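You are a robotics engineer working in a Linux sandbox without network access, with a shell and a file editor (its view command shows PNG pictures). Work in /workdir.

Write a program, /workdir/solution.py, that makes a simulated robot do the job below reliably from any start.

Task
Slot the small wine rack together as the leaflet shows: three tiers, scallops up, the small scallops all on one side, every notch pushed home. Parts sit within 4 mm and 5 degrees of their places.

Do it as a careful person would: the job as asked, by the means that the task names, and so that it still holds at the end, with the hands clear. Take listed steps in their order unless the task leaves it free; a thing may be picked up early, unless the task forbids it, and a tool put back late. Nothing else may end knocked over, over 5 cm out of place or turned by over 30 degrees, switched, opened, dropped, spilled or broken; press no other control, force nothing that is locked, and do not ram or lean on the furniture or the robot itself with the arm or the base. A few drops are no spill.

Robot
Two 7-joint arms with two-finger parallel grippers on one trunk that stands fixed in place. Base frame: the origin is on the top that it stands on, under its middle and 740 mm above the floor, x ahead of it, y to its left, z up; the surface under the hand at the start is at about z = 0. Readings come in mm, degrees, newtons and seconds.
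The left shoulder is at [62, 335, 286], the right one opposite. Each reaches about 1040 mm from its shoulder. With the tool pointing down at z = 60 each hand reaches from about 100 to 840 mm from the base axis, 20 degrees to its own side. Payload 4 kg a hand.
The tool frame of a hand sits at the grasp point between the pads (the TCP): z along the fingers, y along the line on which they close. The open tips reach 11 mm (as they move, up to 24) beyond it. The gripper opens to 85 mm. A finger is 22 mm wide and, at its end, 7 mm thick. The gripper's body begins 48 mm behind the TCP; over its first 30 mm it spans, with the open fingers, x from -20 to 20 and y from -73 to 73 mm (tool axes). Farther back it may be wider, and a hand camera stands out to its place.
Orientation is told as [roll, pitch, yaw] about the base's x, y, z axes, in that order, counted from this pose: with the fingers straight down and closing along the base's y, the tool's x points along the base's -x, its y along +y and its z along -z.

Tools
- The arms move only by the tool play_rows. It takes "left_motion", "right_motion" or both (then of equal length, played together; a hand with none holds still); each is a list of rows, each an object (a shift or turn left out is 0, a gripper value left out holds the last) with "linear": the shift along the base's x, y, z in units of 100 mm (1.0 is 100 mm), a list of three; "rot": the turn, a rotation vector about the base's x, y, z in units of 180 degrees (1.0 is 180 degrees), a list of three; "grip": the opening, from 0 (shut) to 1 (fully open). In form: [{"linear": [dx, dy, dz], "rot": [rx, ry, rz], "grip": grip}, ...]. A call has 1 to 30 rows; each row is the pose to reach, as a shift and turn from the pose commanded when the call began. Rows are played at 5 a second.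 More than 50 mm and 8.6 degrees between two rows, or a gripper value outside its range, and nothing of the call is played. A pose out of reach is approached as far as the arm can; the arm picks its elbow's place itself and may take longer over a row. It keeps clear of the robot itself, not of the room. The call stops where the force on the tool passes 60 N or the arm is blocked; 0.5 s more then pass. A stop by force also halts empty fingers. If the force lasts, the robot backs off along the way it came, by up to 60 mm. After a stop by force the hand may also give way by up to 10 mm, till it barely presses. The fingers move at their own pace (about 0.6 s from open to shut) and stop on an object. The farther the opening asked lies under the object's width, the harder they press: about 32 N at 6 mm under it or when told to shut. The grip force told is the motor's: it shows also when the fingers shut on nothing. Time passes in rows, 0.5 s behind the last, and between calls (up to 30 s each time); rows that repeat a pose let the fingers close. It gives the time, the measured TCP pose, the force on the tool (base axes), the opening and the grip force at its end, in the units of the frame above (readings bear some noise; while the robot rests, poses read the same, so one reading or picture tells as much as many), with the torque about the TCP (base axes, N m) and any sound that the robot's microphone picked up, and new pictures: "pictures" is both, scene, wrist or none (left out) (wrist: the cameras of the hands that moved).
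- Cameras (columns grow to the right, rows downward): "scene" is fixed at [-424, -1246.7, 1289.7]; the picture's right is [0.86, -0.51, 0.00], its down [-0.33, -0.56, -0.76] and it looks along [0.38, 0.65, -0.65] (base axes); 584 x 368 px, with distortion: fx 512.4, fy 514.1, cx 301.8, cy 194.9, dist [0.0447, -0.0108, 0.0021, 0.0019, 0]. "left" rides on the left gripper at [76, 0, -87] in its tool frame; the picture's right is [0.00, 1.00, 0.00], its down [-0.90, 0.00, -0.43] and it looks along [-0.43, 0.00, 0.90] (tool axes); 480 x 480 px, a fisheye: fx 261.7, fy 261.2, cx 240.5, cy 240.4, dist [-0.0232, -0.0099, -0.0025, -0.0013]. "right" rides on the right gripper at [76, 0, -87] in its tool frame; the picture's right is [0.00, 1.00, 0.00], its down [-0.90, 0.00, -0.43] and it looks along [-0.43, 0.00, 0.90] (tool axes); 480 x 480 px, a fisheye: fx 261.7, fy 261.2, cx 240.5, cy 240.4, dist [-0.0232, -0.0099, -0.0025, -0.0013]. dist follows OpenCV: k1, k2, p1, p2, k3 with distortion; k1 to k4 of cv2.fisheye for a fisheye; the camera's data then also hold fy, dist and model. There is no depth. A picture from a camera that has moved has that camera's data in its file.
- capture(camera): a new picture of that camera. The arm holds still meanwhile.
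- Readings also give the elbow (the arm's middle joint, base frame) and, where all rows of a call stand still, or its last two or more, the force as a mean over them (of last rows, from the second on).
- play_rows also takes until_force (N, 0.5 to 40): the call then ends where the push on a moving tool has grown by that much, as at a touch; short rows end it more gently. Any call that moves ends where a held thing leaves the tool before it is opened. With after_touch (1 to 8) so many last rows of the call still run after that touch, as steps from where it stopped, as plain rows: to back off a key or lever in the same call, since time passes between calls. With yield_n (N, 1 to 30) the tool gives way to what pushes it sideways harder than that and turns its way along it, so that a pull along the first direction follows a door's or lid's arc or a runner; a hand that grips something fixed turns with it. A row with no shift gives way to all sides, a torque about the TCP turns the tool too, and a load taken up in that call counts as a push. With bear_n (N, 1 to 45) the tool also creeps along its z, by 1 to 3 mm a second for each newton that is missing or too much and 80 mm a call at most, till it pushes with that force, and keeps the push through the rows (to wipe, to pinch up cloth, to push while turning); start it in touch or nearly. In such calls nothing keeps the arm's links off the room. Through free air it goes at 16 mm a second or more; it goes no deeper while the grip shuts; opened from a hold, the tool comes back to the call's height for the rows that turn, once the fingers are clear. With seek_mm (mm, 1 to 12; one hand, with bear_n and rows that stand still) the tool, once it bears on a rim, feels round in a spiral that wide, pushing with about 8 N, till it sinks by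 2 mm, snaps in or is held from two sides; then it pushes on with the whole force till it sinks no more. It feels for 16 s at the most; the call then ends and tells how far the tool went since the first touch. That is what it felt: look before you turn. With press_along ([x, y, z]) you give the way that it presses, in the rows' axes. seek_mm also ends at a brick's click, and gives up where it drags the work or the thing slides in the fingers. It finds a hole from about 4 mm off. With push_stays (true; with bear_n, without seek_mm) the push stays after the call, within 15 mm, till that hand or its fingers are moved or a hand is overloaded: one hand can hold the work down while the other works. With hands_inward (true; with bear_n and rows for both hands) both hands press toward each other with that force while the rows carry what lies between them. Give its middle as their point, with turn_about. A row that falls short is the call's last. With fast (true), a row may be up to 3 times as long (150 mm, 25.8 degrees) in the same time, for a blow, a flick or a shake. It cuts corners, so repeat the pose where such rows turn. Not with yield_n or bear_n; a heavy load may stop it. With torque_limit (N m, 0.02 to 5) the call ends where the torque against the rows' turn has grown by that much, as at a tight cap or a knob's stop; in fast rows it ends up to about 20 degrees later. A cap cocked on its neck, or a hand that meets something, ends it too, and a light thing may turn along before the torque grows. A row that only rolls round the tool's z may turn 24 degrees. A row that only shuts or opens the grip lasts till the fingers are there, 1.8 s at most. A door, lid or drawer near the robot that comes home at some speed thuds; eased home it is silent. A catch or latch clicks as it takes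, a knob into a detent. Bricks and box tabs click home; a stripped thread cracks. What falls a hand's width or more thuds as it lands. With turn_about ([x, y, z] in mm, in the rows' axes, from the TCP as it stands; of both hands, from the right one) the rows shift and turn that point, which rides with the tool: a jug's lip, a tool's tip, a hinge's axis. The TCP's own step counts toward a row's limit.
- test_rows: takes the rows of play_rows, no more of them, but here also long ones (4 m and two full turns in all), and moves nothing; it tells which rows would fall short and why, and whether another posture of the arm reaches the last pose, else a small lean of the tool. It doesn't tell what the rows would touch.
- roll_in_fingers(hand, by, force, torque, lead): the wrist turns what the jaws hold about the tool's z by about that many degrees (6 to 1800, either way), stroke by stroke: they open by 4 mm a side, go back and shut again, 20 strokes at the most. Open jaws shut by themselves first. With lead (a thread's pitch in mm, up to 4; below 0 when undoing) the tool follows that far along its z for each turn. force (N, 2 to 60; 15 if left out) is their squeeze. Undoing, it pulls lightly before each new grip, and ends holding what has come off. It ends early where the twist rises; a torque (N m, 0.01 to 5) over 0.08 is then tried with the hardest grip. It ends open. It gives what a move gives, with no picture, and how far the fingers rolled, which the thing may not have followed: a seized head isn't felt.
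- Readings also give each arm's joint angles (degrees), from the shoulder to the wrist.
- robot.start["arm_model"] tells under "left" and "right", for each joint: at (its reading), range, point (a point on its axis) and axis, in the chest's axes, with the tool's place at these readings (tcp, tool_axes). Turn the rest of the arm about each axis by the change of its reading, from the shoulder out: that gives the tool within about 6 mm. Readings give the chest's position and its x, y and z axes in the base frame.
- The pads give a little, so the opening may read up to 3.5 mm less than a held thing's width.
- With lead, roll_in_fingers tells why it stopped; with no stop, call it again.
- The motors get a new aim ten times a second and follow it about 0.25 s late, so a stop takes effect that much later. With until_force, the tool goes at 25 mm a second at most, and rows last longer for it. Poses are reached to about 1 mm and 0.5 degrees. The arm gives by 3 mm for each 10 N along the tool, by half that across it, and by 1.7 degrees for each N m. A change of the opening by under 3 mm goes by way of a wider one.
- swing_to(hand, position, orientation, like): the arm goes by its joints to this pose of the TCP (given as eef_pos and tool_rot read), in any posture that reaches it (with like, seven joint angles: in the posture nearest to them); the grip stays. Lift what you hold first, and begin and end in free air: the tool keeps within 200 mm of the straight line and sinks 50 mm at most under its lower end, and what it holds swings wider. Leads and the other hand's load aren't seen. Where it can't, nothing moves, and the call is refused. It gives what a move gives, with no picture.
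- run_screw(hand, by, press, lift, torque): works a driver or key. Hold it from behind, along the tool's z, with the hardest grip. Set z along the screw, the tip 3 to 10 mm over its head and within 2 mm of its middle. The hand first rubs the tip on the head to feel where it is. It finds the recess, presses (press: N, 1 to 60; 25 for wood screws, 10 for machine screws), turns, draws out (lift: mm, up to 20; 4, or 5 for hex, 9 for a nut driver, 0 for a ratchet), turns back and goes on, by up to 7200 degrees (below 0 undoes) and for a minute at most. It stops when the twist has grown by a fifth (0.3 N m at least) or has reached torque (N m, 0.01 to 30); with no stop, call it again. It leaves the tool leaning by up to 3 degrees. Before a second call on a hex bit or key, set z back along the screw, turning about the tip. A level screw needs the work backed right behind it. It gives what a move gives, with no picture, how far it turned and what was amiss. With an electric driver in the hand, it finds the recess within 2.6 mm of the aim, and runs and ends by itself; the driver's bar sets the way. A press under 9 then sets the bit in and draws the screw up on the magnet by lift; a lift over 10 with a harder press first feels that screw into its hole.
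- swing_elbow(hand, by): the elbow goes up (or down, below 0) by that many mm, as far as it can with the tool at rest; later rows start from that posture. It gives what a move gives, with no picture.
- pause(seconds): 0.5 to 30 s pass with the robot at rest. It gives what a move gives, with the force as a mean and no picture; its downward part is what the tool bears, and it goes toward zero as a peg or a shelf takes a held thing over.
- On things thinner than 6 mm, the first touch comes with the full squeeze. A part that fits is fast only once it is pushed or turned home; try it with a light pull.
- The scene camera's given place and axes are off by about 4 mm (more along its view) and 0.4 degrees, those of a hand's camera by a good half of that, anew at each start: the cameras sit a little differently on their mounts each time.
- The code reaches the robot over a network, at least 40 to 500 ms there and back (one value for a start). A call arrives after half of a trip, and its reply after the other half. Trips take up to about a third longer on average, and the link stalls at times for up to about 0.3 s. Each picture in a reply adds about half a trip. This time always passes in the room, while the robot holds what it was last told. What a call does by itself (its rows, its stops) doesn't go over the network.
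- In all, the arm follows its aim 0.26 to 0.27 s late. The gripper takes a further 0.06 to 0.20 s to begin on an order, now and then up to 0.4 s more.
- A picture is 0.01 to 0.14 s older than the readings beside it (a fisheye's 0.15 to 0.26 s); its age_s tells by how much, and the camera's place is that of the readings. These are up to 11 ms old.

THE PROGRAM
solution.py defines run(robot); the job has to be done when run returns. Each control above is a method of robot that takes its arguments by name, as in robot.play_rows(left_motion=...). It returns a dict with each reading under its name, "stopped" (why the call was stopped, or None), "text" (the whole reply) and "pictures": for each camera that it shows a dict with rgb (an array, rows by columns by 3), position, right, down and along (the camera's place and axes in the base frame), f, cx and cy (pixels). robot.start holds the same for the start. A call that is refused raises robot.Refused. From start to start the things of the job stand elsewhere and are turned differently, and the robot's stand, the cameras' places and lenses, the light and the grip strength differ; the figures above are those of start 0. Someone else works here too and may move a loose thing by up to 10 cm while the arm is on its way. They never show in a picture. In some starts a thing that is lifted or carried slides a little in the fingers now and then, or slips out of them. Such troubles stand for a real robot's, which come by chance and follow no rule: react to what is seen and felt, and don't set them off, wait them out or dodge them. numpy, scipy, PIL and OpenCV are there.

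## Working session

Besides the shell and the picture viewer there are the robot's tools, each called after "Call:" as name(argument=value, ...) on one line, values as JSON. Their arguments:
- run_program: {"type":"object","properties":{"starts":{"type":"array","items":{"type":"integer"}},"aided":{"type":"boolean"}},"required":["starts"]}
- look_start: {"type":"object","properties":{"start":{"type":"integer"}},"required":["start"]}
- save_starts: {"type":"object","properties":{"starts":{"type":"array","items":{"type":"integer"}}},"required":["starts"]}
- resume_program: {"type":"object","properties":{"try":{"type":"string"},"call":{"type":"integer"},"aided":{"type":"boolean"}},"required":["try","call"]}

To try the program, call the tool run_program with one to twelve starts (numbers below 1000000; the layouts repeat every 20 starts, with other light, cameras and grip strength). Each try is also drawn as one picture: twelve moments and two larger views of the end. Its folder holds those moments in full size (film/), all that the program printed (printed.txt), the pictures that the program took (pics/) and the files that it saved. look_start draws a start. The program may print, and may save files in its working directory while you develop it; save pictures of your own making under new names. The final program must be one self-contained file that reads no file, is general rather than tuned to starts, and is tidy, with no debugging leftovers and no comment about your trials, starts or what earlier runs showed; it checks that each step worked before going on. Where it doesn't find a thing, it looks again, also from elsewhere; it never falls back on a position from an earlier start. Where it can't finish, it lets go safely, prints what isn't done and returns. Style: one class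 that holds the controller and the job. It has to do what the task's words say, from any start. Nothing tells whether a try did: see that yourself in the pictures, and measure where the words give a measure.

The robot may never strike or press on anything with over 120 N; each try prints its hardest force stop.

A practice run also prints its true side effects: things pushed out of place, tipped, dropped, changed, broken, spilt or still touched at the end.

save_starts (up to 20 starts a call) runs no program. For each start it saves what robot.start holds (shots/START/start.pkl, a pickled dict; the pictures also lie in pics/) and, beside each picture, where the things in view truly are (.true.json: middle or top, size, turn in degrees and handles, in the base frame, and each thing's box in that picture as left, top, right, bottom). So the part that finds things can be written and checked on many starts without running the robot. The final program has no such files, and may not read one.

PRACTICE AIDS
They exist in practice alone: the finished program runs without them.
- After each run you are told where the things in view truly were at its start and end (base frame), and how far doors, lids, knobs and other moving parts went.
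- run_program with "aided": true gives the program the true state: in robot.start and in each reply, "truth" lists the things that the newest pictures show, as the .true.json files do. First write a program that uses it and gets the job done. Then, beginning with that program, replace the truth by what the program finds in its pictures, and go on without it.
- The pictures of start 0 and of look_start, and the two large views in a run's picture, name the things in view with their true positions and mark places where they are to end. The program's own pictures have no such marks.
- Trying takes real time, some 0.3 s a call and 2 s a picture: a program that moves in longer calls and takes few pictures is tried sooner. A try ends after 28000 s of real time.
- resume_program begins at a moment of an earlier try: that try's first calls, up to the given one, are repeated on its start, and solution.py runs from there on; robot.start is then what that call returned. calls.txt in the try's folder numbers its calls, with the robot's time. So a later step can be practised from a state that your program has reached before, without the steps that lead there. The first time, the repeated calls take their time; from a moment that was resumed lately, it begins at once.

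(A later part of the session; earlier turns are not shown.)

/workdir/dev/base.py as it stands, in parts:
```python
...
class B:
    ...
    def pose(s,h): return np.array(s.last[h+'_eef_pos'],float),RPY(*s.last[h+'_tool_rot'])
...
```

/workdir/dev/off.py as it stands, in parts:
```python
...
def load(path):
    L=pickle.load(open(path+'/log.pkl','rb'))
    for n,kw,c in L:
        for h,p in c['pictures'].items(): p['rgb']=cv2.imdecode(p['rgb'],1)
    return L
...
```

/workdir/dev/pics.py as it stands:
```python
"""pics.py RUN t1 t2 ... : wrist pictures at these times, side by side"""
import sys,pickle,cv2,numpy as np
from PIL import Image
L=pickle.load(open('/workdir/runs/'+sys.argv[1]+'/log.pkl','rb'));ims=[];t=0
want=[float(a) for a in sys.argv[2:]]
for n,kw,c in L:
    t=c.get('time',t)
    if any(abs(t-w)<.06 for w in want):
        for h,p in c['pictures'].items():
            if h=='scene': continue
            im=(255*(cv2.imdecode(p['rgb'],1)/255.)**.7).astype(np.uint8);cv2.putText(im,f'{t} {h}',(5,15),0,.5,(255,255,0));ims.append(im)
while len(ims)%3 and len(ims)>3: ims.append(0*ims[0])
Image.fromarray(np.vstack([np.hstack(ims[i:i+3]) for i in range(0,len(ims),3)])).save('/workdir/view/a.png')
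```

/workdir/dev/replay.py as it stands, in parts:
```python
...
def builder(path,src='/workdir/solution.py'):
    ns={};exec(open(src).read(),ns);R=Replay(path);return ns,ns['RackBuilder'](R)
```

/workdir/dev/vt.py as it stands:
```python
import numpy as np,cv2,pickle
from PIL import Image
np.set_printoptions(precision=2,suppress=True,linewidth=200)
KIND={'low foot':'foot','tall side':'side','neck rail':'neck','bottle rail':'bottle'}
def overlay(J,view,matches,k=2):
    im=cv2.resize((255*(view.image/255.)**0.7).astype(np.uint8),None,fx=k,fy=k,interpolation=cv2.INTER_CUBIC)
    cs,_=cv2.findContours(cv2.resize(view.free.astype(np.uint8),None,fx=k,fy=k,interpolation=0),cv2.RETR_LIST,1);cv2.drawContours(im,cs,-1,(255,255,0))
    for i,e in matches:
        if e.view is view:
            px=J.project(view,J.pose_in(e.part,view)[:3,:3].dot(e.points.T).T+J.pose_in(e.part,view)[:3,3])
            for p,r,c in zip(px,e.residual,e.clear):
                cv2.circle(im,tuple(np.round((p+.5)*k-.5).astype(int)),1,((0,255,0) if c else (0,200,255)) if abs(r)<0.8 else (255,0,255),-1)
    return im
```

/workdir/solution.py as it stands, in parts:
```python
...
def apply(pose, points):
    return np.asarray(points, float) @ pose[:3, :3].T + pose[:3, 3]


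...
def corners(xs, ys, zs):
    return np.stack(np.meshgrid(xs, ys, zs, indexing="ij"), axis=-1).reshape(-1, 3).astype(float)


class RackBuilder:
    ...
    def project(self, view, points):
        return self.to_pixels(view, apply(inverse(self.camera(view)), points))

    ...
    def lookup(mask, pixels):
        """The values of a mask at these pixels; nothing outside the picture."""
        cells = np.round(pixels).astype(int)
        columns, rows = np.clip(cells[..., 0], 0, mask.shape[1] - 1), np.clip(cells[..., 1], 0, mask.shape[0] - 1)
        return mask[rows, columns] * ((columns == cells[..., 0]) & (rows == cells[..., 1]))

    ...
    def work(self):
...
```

```bash
cd /workdir/dev; python - <<'E'
import pickle
L=pickle.load(open('/workdir/runs/013_start2/log.pkl','rb'))
for n,kw,c in L:
    if 250<c.get('time',0)<285: print(n,c['time'],list(c['pictures']),c['right_eef_pos'],c['right_tool_rot'],c['right_grip_width'],c['right_ft_force'],c['right_moment'],c['stopped'])
E
python pics.py 013_start2 $(python - <<'E'
import pickle
L=pickle.load(open('/workdir/runs/013_start2/log.pkl','rb'))
print(*[c['time'] for n,kw,c in L if 250<c.get('time',0)<280 and c['pictures']])
E
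)
```

```text
play_rows 251.9 ['right'] [575.6, -632.0, 140.5] [-0.3, 30.1, -136.6] 23.7 [0.4, -0.1, -0.2] [-0.03, -0.05, 0.0] None
pause 253.4 [] [575.6, -631.9, 140.8] [-0.3, 30.1, -136.6] 23.7 [0.4, 0.3, 0.7] [0.03, 0.02, -0.01] None
play_rows 255.7 [] [571.4, -635.5, 77.2] [-0.2, 29.8, -136.0] 23.7 [-0.6, 0.0, 0.0] [0.0, 0.01, -0.02] None
play_rows 258.7 [] [573.1, -635.4, 26.3] [-0.1, 29.8, -136.0] 23.7 [0.5, -0.1, 0.2] [-0.04, 0.0, -0.06] None
play_rows 260.2 [] [574.2, -633.6, 27.9] [0.3, 30.1, -135.8] 23.7 [-0.5, -0.5, 0.7] [-0.01, 0.0, 0.0] None
play_rows 261.7 ['right'] [574.0, -633.3, 27.8] [0.1, 30.1, -135.9] 15.1 [0.2, 0.7, 0.4] [0.11, 0.16, -0.01] None
play_rows 263.5 [] [575.2, -633.4, 58.3] [0.1, 30.3, -136.0] 15.1 [0.0, 0.1, -1.5] [-0.18, -0.02, 0.0] None
play_rows 269.9 ['right'] [424.4, -514.0, 187.4] [0.1, -0.2, 90.0] 15.1 [0.5, 0.2, -2.0] [0.05, 0.21, -0.01] None
play_rows 273.9 ['right'] [423.6, -513.2, 148.1] [0.0, -59.7, 89.9] 15.1 [0.4, 0.7, -2.2] [-0.1, 0.18, -0.02] None
play_rows 277.3 [] [424.3, -513.1, 98.8] [-0.9, -60.0, 90.8] 15.1 [-0.5, -0.3, -1.0] [0.05, -0.08, 0.07] None
play_rows 278.7 [] [425.4, -513.2, 97.9] [0.2, -59.9, 89.9] 23.7 [0.9, 1.3, 0.4] [-0.02, -0.01, 0.01] None
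play_rows 280.6 [] [422.9, -511.1, 152.8] [0.2, -59.9, 89.8] 23.7 [0.4, -0.1, 0.5] [-0.01, 0.02, 0.03] None
pause 282.0 [] [423.0, -511.0, 152.6] [0.2, -59.9, 89.8] 23.7 [0.0, -0.5, 0.1] [-0.01, -0.01, -0.02] None
```

View /workdir/view/a.png

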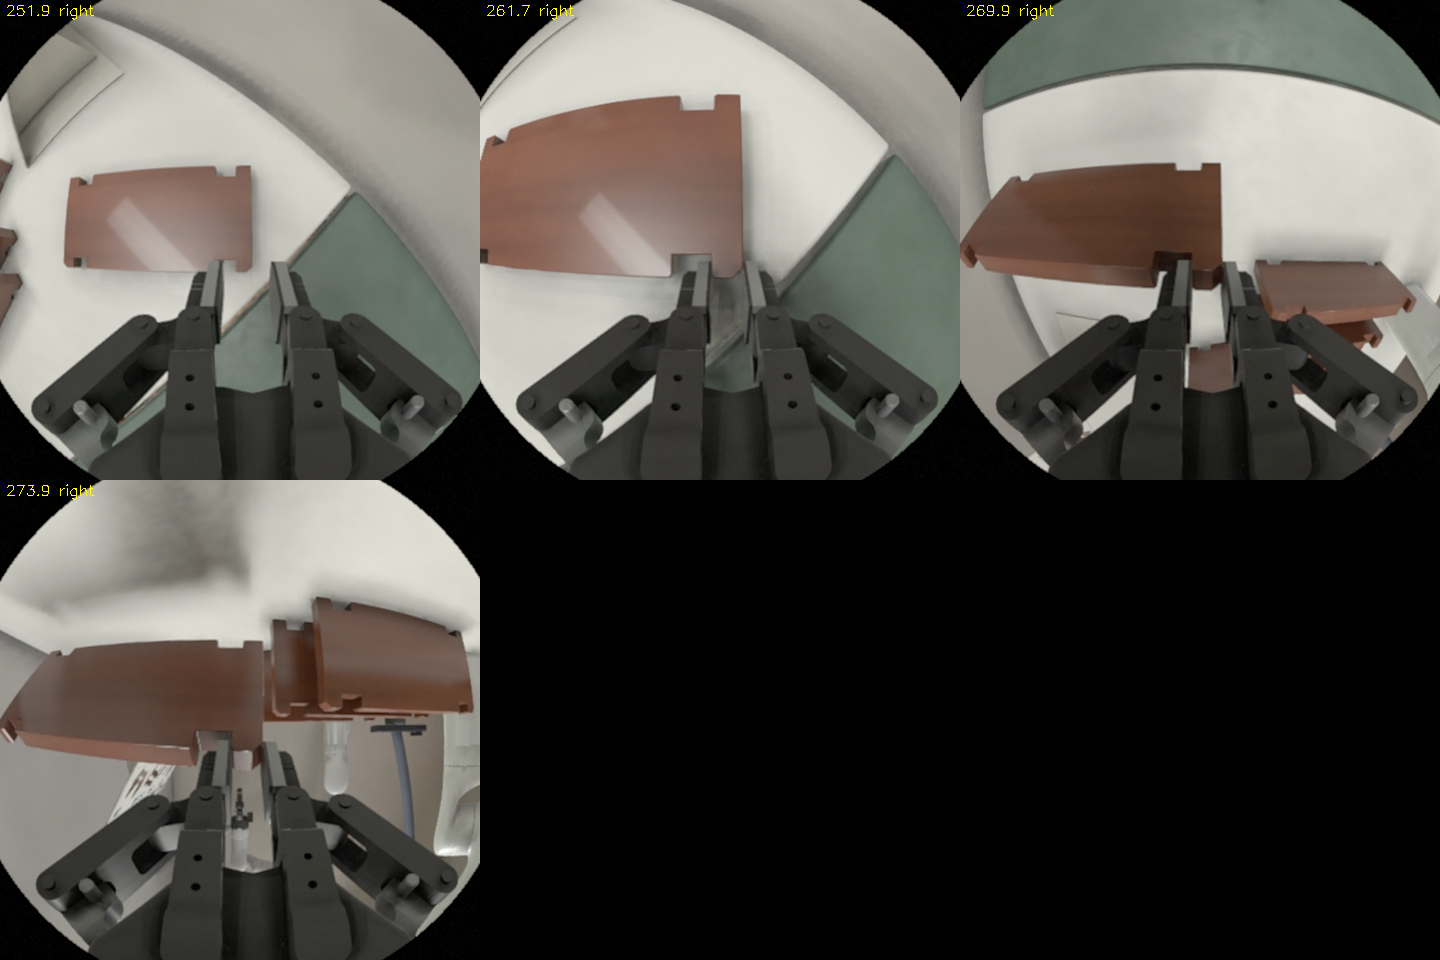

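```bash
cd /workdir/dev; grep -v "^  \(calib\|down\|bear\|seat\|UNW\|held\|slot\|lying\)\|^survey" ../runs/013_start1/debug.txt | cut -c1-175 | tail -n +24 | head -14
cat > t22.py <<'E'
from off import *
import off,time,replay
np.set_printoptions(precision=2,suppress=True,linewidth=200)
for run in ['013_start1','013_start2']:
    ns,B=replay.builder('/workdir/runs/'+run,'/workdir/dev/sol_x2.py');ns['debug']=lambda *a:None
    B=ns['Test'](B.robot);old=B.find_lying
    def fl(views,kinds,known):
        p=old(views,kinds,known)
        if p and p.kind=='side':
            out=[]
            for inset in (1.0,1.5):
                v=[]
                for z in (inset,101.6-inset):
                    pts=apply(p.pose,corners((inset-102.5,102.5-inset),(-8,0,8),(z,)));num=den=0
                    for w in views:
                        px=B.project(w,pts);ok=B.lookup(w.free,px);r=B.lookup(w.wood,px);num+=(r*ok).sum();den+=ok.sum()
                    v.append(num/den)
                out.append(np.array(v))
            print(run,B.state['time'],p.pose[:3,2],round(p.match,2),'bottom,top',*out)
        return p
    B.find_lying=fl
    try: B.work()
    except replay.End: pass
E
cp ../solution.py sol_x2.py; OMP_NUM_THREADS=1 python t22.py
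```

```text
FALLEN neck [379.9 531.1   9. ] [ 0. -1. -0.] 0.78
FALLEN side [ 522.2 -442.7    9. ] [-0.  1. -0.] 0.73
MOVE 351.2 neck left [379.9 531.1] -> [320.  551.1   9. ] 0 PARK hold [128.8  16.7  44.1] 0 0 10.8
  pick 376.6 [-0.1 -0.   0.4  0.  -0.2  0. ] 0.77 surprise 0
  RIGHT 386.9 [-0.6 -1.   0.7  0.5  0.3  0.4] 0.83 w 14.5 [-24.2  31.4   0.7 107.2  -0.6  41.5 -64.7] [-0.2, -0.7, -0.5]
  RIGHT 388.9 [-0.6 -0.8  0.6  0.8  0.3  0.4] 0.83 w 14.5 [-24.   35.7   0.9 109.   -0.9  35.4 -64.5] [0.2, 0.1, -1.0]
FALLEN neck [319.6 550.5   9. ] [ 0. -1. -0.] 0.74
FALLEN side [ 522.8 -442.6    9. ] [-0.  1. -0.] 0.74
MOVE 424.1 neck right [319.6 550.5] -> [ 200.  -330.7    0. ] 135 PARK hold [-128.8   18.9   54.7] 30 60 9.5
  pick 455.2 [ 0.4  0.  -0.3 -0.  -0.1  0. ] 0.79 surprise 0
  ROUTE fault (5.909431453605777, (-40, 0), -0.5)
  RIGHT 476.5 [ -0.9 -15.6  -0.9   0.9  -0.7  -6.9] 0.42 w 15.1 [ 36.1  19.8  78.1 139.  -30.2  40.6 -69.8] [0.2, 0.2, -1.4]
  RIGHT 480.2 [-1.6  5.5 -4.9 -0.1  2.2 -2.1] 0.37 w 15.1 [-61.5  53.6  31.5 135.8 -59.4  78.   19.2] [-0.9, -0.1, -0.9]
FALLEN side [ 522.5 -442.4    9. ] [-0.  1. -0.] 0.76
013_start1 123.2 [-0.  1.  0.] 0.83 bottom,top [0.8 0.7] [0.9 0.7]
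013_start1 193.5 [-0.  1. -0.] 0.79 bottom,top [0.8 0.2] [0.9 0.4]
013_start1 267.3 [-0. -1.  0.] 0.84 bottom,top [0.6 0.8] [0.7 0.9]
013_start1 351.2 [-0.  1. -0.] 0.73 bottom,top [0.7 0.5] [0.9 0.6]
013_start1 424.1 [-0.  1. -0.] 0.74 bottom,top [0.7 0.6] [0.9 0.6]
013_start1 517.8 [-0.  1. -0.] 0.76 bottom,top [0.7 0.6] [0.8 0.6]
013_start1 588.3 [ 0. -1. -0.] 0.73 bottom,top [0.7 0.2] [0.8 0.4]
013_start1 674.1 [-0.8  0.7 -0. ] 0.79 bottom,top [0.8 0.4] [0.9 0.4]
013_start1 743.5 [-0. -1. -0.] 0.73 bottom,top [0.9 0.4] [1.  0.5]
Stopped: test over
Not in place: foot board of layer 1, foot board of layer 1, neck board of layer 2, bottle board of layer 2, side board of layer 3, side board of layer 3, neck board of layer 4, bottle board of layer 4, side board of layer 5, side board of layer 5, neck board of layer 6, bottle board of layer 6
013_start2 141.1 [ 0. -1.  0.] 0.78 bottom,top [0.7 0.7] [0.8 0.7]
013_start2 222.1 [-0.7 -0.7  0. ] 0.83 bottom,top [0.9 0.2] [0.9 0.5]
013_start2 321.0 [ 0.1 -1.   0. ] 0.84 bottom,top [0.6 0.1] [0.8 0.3]
013_start2 410.2 [-0.7 -0.7 -0. ] 0.84 bottom,top [0.8 0.3] [0.9 0.4]
013_start2 506.6 [-0. -1. -0.] 0.8 bottom,top [0.6 0.2] [0.7 0.3]
013_start2 595.0 [-0.7 -0.7 -0. ] 0.83 bottom,top [0.8 0.1] [0.9 0.2]
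013_start2 699.1 [ 0. -1.  0.] 0.8 bottom,top [0.7 0.3] [0.8 0.5]
013_start2 782.7 [-0.  1.  0.] 0.62 bottom,top [0.8 0.7] [0.9 0.7]
013_start2 871.1 [ 0.  1. -0.] 0.87 bottom,top [0.8 0.5] [1.  0.5]
Stopped: test over
Not in place: foot board of layer 1, foot board of layer 1, neck board of layer 2, bottle board of layer 2, side board of layer 3, side board of layer 3, neck board of layer 4, bottle board of layer 4, side board of layer 5, side board of layer 5, neck board of layer 6, bottle board of layer 6
```

```bash
cd /workdir/dev; wc -l src/*.py; cat src/00_head.py src/05_init.py src/10_motion.py
```

```text
  135 src/00_head.py
   14 src/05_init.py
  126 src/10_motion.py
  196 src/15_room.py
  247 src/20_vision.py
   46 src/30_survey.py
  220 src/35_find.py
  251 src/40_plan.py
  257 src/50_job.py
 1492 total
"""Slot the small wine rack together with two arms, guided by the hand cameras and by touch."""
from collections import Counter
from contextlib import suppress
from types import SimpleNamespace as Record

import cv2
import numpy as np
from scipy.linalg import block_diag
from scipy.spatial.transform import Rotation

HANDS = ("left", "right")

# Boards, in mm.  A board's own frame: x along it, y across it, z up from the middle of its lower edge.
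THICK = 18.0
NOTCH_WIDTH, NOTCH_DEPTH, NOTCH_INSET, LEAD_IN, CORNER = 19.4, 11.0, 24.0, 0.7, 5.0
EAR, SCALLOP_AT = NOTCH_INSET - NOTCH_WIDTH / 2, 48.0
BOARDS = {  # length, height, notched below, scallop (half width, depth)
    "foot": (205.0, 33.6, False, None),
    "side": (205.0, 101.6, True, None),
    "neck": (272.0, 43.6, True, (16.7, 14.0)),
    "bottle": (272.0, 43.6, True, (35.8, 20.0)),
}
STOCK = ["side"] * 4 + ["neck"] * 3 + ["bottle"] * 3 + ["foot"] * 2
TIERS = [("foot", "foot"), ("neck", "bottle"), ("side", "side"), ("neck", "bottle"), ("side", "side"), ("neck", "bottle")]
LEVELS = [0.0, 12.0, 34.0, 114.0, 136.0, 216.0]
OVERLAP = 2 * NOTCH_DEPTH

# How far a fit may take a board from its expected pose: shifts (mm) and turns (degrees) in its own frame.
STANDING_GIVE = np.array([9.0, 9.0, 0.01, 0.001, 0.001, 5.0])
LYING_GIVE = np.array([9.0, 0.01, 9.0, 0.001, 5.0, 0.001])
RACK_GIVE = np.array([1.0, 1.0, 0.01, 0.2, 0.001, 0.5])
FIRM_GIVE = np.array([2.0, 0.05, 0.1, 0.05, 0.05, 0.05])
HELD_GIVE = np.array([4.0, 0.3, 4.0, 0.2, 4.0, 0.2])
PERCHED_GIVE = np.array([4.0, 4.0, 4.0, 2.0, 2.0, 2.0])
# The same for a camera on its mount, with the blur of its edges (pixels): at first, and from one fit to the next.
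MOUNT_GIVE = np.array([2.0, 2.0, 2.0, 0.25, 0.25, 0.25, 0.3])
MOUNT_WANDER = np.array([0.2, 0.2, 0.2, 0.02, 0.02, 0.02, 0.08])

# The table, and the leaflet that leans on it.  Drawings: from and to across the sheet, from and to up its slope.
TABLE_WIDTH, TABLE_BACK, TABLE_FRONT, GRID = 1200.0, -70.0, 700.0, 3.0
SHEET_WIDTH, SHEET_HEIGHT, SHEET_LEAN, SHEET_DEPTH = 420.0, 297.0, 27.0, 193.0
DRAWINGS = [(70, 133, 25, 88), (-145, -55, 18, 28), (-145, -55, 73, 83), (-65, -55, 18, 83), (-145, -135, 18, 83),
            (120, 182, 110, 160), (22, 72, 110, 160), (-76, -28, 110, 160)]

# Hands.
SHOULDERS = {"left": np.array([60.0, 330.0, 286.0]), "right": np.array([60.0, -330.0, 286.0])}
UPPER_ARM, FOREARM, WRIST_TO_TCP, FULL_OPENING = 421.0, 314.5, 309.5, 85.0
FINGER_WIDTH, ELBOW_RADIUS, WALL_GAP = 22.0, 67.0, 30.0
TOOL_DOWN = np.diag([-1.0, 1.0, -1.0])
LENS_AT = np.array([75.85, 0.0, -87.0])
LENS_AXES = np.array([[0.0, -0.9026, -0.4305], [1.0, 0.0, 0.0], [0.0, -0.4305, 0.9026]])
SURVEY_HEIGHT, SURVEY_STEP, TRAVEL_HEIGHT = 300.0, 118.0, 140.0
HEADROOM, SLIDE_ROOM = 24.0, 24.0
TOUCH, PUSH, GIVE_PER_NEWTON = 6.0, 12.0, 0.3
SWEEPS = [  # stations: x, step along the table, z, yaw
    [(280, 1, 300, -90)] + [(255, step, 300, -180) for step in range(5)] + [(255, 3.5, 180, -180)],
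    [(380, step, 340, -180) for step in (3.5, 2.5, 1.5, 0.5)] + [(300, step, 340, -90) for step in (1.5, 3)]]
NUDGES = [(0, 0, 0), (0, 0, 0), (0, 1, 0), (0, -1, 0), (1, 0, 0), (-1, 0, 0), (0, 0, 0.5), (0, 0, -0.5)]
MOST_MOVES, TALL = 32, 2000.0
DETOURS = [(bulge, timing) for bulge in ((0, 0), (40, 0), (0, -60), (40, -60), (90, 0), (90, -120), (-40, 0))
           for timing in (0.0, 0.5, -0.5)]
HAND_SECTIONS = [  # in the tool frame: z from and to, x from and to, half width from and to
    (24, 18, -11, 11, 21, 26), (18, -11, -11, 11, 26, 27), (-11, -20, -17, 17, 28, 47), (-20, -70, -23, 23, 47, 69),
    (-70, -80, -23, 23, 69, 69), (-72, -135, -58, 46, 46, 46), (-76, -135, 46, 100, 17, 17),
    (-135, -170, -50, 80, 49, 49), (-170, -260, -50, 50, 50, 50), (-260, -360, -62, 62, 62, 62)]


def debug(*a): print(*a, file=open('debug.txt', 'a'))  #DBG
def frame(axes=np.eye(3), origin=(0.0, 0.0, 0.0)):
    pose = np.eye(4)
    pose[:3, :3], pose[:3, 3] = axes, origin
    return pose


def turn(axis, degrees):
    return Rotation.from_euler(axis, degrees, degrees=True).as_matrix()


def upright(x, y, yaw, z=0.0):
    return frame(turn("z", yaw), (x, y, z))


def tool_pose(x, y, z, yaw, tilt=0.0):
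    """The tool pointing down, then tilted about the line on which its fingers close."""
    return frame(turn("z", yaw) @ TOOL_DOWN @ turn("y", -tilt), (x, y, z))


def twist(values):
    """The pose for a shift (mm) and a rotation vector (degrees)."""
    return frame(Rotation.from_rotvec(values[3:], degrees=True).as_matrix(), values[:3])


def untwist(pose):
    return np.r_[pose[:3, 3], Rotation.from_matrix(pose[:3, :3]).as_rotvec(degrees=True)]


def inverse(pose):
    return frame(pose[:3, :3].T, -pose[:3, :3].T @ pose[:3, 3])


def apply(pose, points):
    return np.asarray(points, float) @ pose[:3, :3].T + pose[:3, 3]


def yaw_of(pose):
    return np.degrees(np.arctan2(pose[1, 0], pose[0, 0]))


def wrap(angle, period=360.0):
    return (angle + period / 2) % period - period / 2


def raised(pose, by):
    return frame(pose[:3, :3], pose[:3, 3] + (0, 0, by))


def both_ways(pose):
    """A board's pose, and the same with its ends exchanged."""
    return pose, pose @ frame(turn("z", 180))


def lean_of(pose):
    """The angle between the pose's z axis and the plumb line."""
    return np.degrees(np.arccos(min(abs(pose[2, 2]), 1.0)))


def levelled(pose, lift=0.0):
    """The tool at the same place and heading, but pointing straight down."""
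    return tool_pose(*pose[:3, 3] + (0, 0, lift), np.degrees(np.arctan2(-pose[0, 1], pose[1, 1])))


def corners(xs, ys, zs):
    return np.stack(np.meshgrid(xs, ys, zs, indexing="ij"), axis=-1).reshape(-1, 3).astype(float)


    """The controller for both arms, and the job."""

    def __init__(self, robot):
        self.robot, self.state = robot, dict(robot.start, pictures=dict(robot.start["pictures"]))
        self.shapes = {kind: self.make_shape(kind) for kind in BOARDS}
        self.holds = {kind: self.make_holds(kind) for kind in BOARDS}
        self.ear_holds = {kind: self.make_ear_holds(kind) for kind in BOARDS}
        self.hand_points, self.slots = self.make_hand(), self.make_slots()
        self.aim = {hand: self.tool(hand) for hand in HANDS}
        self.mount = {hand: np.eye(4) for hand in HANDS}
        self.fringe = {hand: -0.4 for hand in HANDS}
        self.mount_trust = np.diag(np.tile(MOUNT_GIVE, 2) ** -2.0)
        self.parts, self.leaflet, self.site, self.table_left = [], None, None, TALL
        self.in_doubt, self.just_surveyed, self.failed_grips = False, False, []

    # ------------------------------------------------------------------ readings and plain moves

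    def tool(self, hand):
        return frame(turn("xyz", self.state[hand + "_tool_rot"]) @ TOOL_DOWN, self.state[hand + "_eef_pos"])

    def opening(self, hand):
        return float(self.state[hand + "_grip_width"])

    def joints(self, hand):
        return np.array(self.state[hand + "_joint angles"], float)

    def play(self, paths, opening=None, rest=0, pictures=False, **options):
        """Play a list of tool poses for each hand named, then rest; tell why it stopped, if it did."""
        count = max(len(path) for path in paths.values()) + rest
        paths = {hand: list(path) + [path[-1]] * (count - len(path)) for hand, path in paths.items()}
        done, stopped = 0, None
        while done < count and not stopped:
            size = min(30, count - done)
            for path in paths.values():
                turns = [np.linalg.norm(untwist(inverse(a) @ b)[3:])
                         for a, b in zip(path[done:done + size], path[done + 1:done + size])]
                size = min(size, 1 + int((np.cumsum(turns) < 150).sum()))
            for hand, path in paths.items():
                options[hand + "_motion"] = [self.row(hand, pose, opening) for pose in path[done:done + size]]
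                self.aim[hand] = path[done + size - 1]
            done += size
            if pictures and done == count:
                options["pictures"] = "wrist"
            self.state = self.robot.play_rows(**options)
            stopped = self.state["stopped"]
            if stopped and "until_force" not in options: debug('  STOP', self.state['time'], stopped)  #DBG
        lag = max(np.linalg.norm((self.tool(hand) - self.aim[hand])[:3, 3]) for hand in paths)
        if lag > 2.5 and not stopped and "bear_n" not in options:
            self.state = self.robot.pause(seconds=0.5)
        for hand in paths:
            self.track_aim(hand, touching="bear_n" in options or bool(stopped and "until_force" in options))
        return stopped

    def row(self, hand, pose, opening):
        spin = Rotation.from_matrix(pose[:3, :3] @ self.aim[hand][:3, :3].T).as_rotvec(degrees=True)
        row = {"linear": ((pose - self.aim[hand])[:3, 3] / 100).tolist(), "rot": (spin / 180).tolist()}
        if opening is not None:
            row["grip"] = float(opening / FULL_OPENING)
        return row

    def track_aim(self, hand, touching):
        """Rows count from the commanded pose, which no reading tells: keep an estimate of it."""
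        if touching:
            depth = GIVE_PER_NEWTON * max(self.state[hand + "_ft_force"][2], 0)
            self.aim[hand] = raised(self.aim[hand], (self.tool(hand) - self.aim[hand])[2, 3] - depth)
        error = untwist(inverse(self.aim[hand]) @ self.tool(hand))
        if touching:
            error[2] = 0
        astray = np.linalg.norm(error[:3]) > 4 or np.linalg.norm(error[3:]) > 2
        if astray: debug('  ASTRAY', self.state['time'], hand, error, self.state[hand + '_joint angles'])  #DBG
        self.aim[hand] = self.aim[hand] @ twist(error * (1.0 if astray else 0.0 if touching else 0.25))

    @staticmethod
    def paced(poses, step=46.0, degrees=8.0):
        """Rows along a list of nearby poses, starting and ending gently."""
        moves = np.array([untwist(inverse(a) @ b) for a, b in zip(poses, poses[1:])])
        cost = np.maximum(np.linalg.norm(moves[:, :3], axis=1) / step, np.linalg.norm(moves[:, 3:], axis=1) / degrees)
        marks = np.r_[0, np.cumsum(cost + 1e-9)]
        speeds = [1.0]
        while sum(speeds) < marks[-1] or (len(speeds) == 1 and marks[-1] > 0.3):
            count = len(speeds) + 1
            speeds = [min(1.0, 0.5 * (i + 1), 0.2 + 0.4 * (count - 1 - i)) for i in range(count)]
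        rows = []
        for mark in np.cumsum(speeds) / sum(speeds) * marks[-1]:
            i = min(np.searchsorted(marks, mark) - 1, len(moves) - 1)
            rows.append(poses[i] @ twist(moves[i] * (mark - marks[i]) / (marks[i + 1] - marks[i])))
        return rows

    def move(self, hand, goal, step=30.0, **options):
        """A short straight move."""
        return self.play({hand: self.paced([self.aim[hand], goal], step)}, **options)

    def travel(self, goals, floor=0.0, **options):
        """Take the hands to their goals over whatever is in the way; tell whether they got there."""
        paths = {}
        for hand, goal in goals.items():
            across = self.route(hand, goal, floor)
            paths[hand] = (self.paced([self.aim[hand], across[0]], 36.0) + self.paced(across)
                           + self.paced([across[-1], goal], 36.0))
        stopped = self.play(paths, rest=1, **options)
        return not stopped and all(np.linalg.norm((self.tool(hand) - goal)[:3, 3]) < 8 for hand, goal in goals.items())

    def retire(self, hand):
        if np.abs(untwist(inverse(self.rest_pose(hand)) @ self.tool(hand))).max() > 5:
            self.travel({hand: self.rest_pose(hand)}, floor=TRAVEL_HEIGHT)

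    def ready_arm(self, hand, stops):
        """If the arm wouldn't be at ease on its way through these poses, change its posture first, at rest."""
        stops = stops + [self.rest_pose(hand)]
        if self.cramp(hand, self.joints(hand), stops) < 1:
            return
        self.retire(hand)
        postures = [self.joints(hand)] + [self.posture(hand, self.tool(hand), third) for third in (0, 15, -15, 30, -30, 45)]
        best = np.argmin([self.cramp(hand, angles, stops) + 0.03 * i for i, angles in enumerate(postures)])
        debug('  UNWIND', self.state['time'], hand, self.joints(hand), postures[best], round(self.cramp(hand, postures[best], stops), 2))  #DBG
        if best:
            with suppress(self.robot.Refused):
                self.state = self.robot.swing_to(hand=hand, position=self.state[hand + "_eef_pos"],
                                                 orientation=self.state[hand + "_tool_rot"], like=postures[best].tolist())
            self.aim[hand] = self.tool(hand)
            debug('  UNWOUND', self.state['time'], hand, self.joints(hand), self.state['stopped'])  #DBG

    def settle(self, hand, goal):
        """The joints move in small steps: try for the step nearest to the goal; tell whether nothing was in the way."""
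        for _ in range(4):
            if self.move(hand, goal, 8.0, rest=1, until_force=TOUCH):
                return False
            error = np.abs(untwist(inverse(goal) @ self.tool(hand)))
            if error[0] < 0.6 and error[1] + 2 * error[5] < 0.9:
                break
        return True

    def set_fingers(self, hand, opening, **options):
        self.play({hand: [self.aim[hand]]}, opening=opening, rest=1, **options)

    def look(self, hand):
        """The picture that came with the last move, or else a new one."""
        pictures = self.state.get("pictures") or {}
        picture = pictures.pop(hand, None) or self.robot.capture(camera=hand)["pictures"][hand]
        return self.make_view(hand, picture)
```

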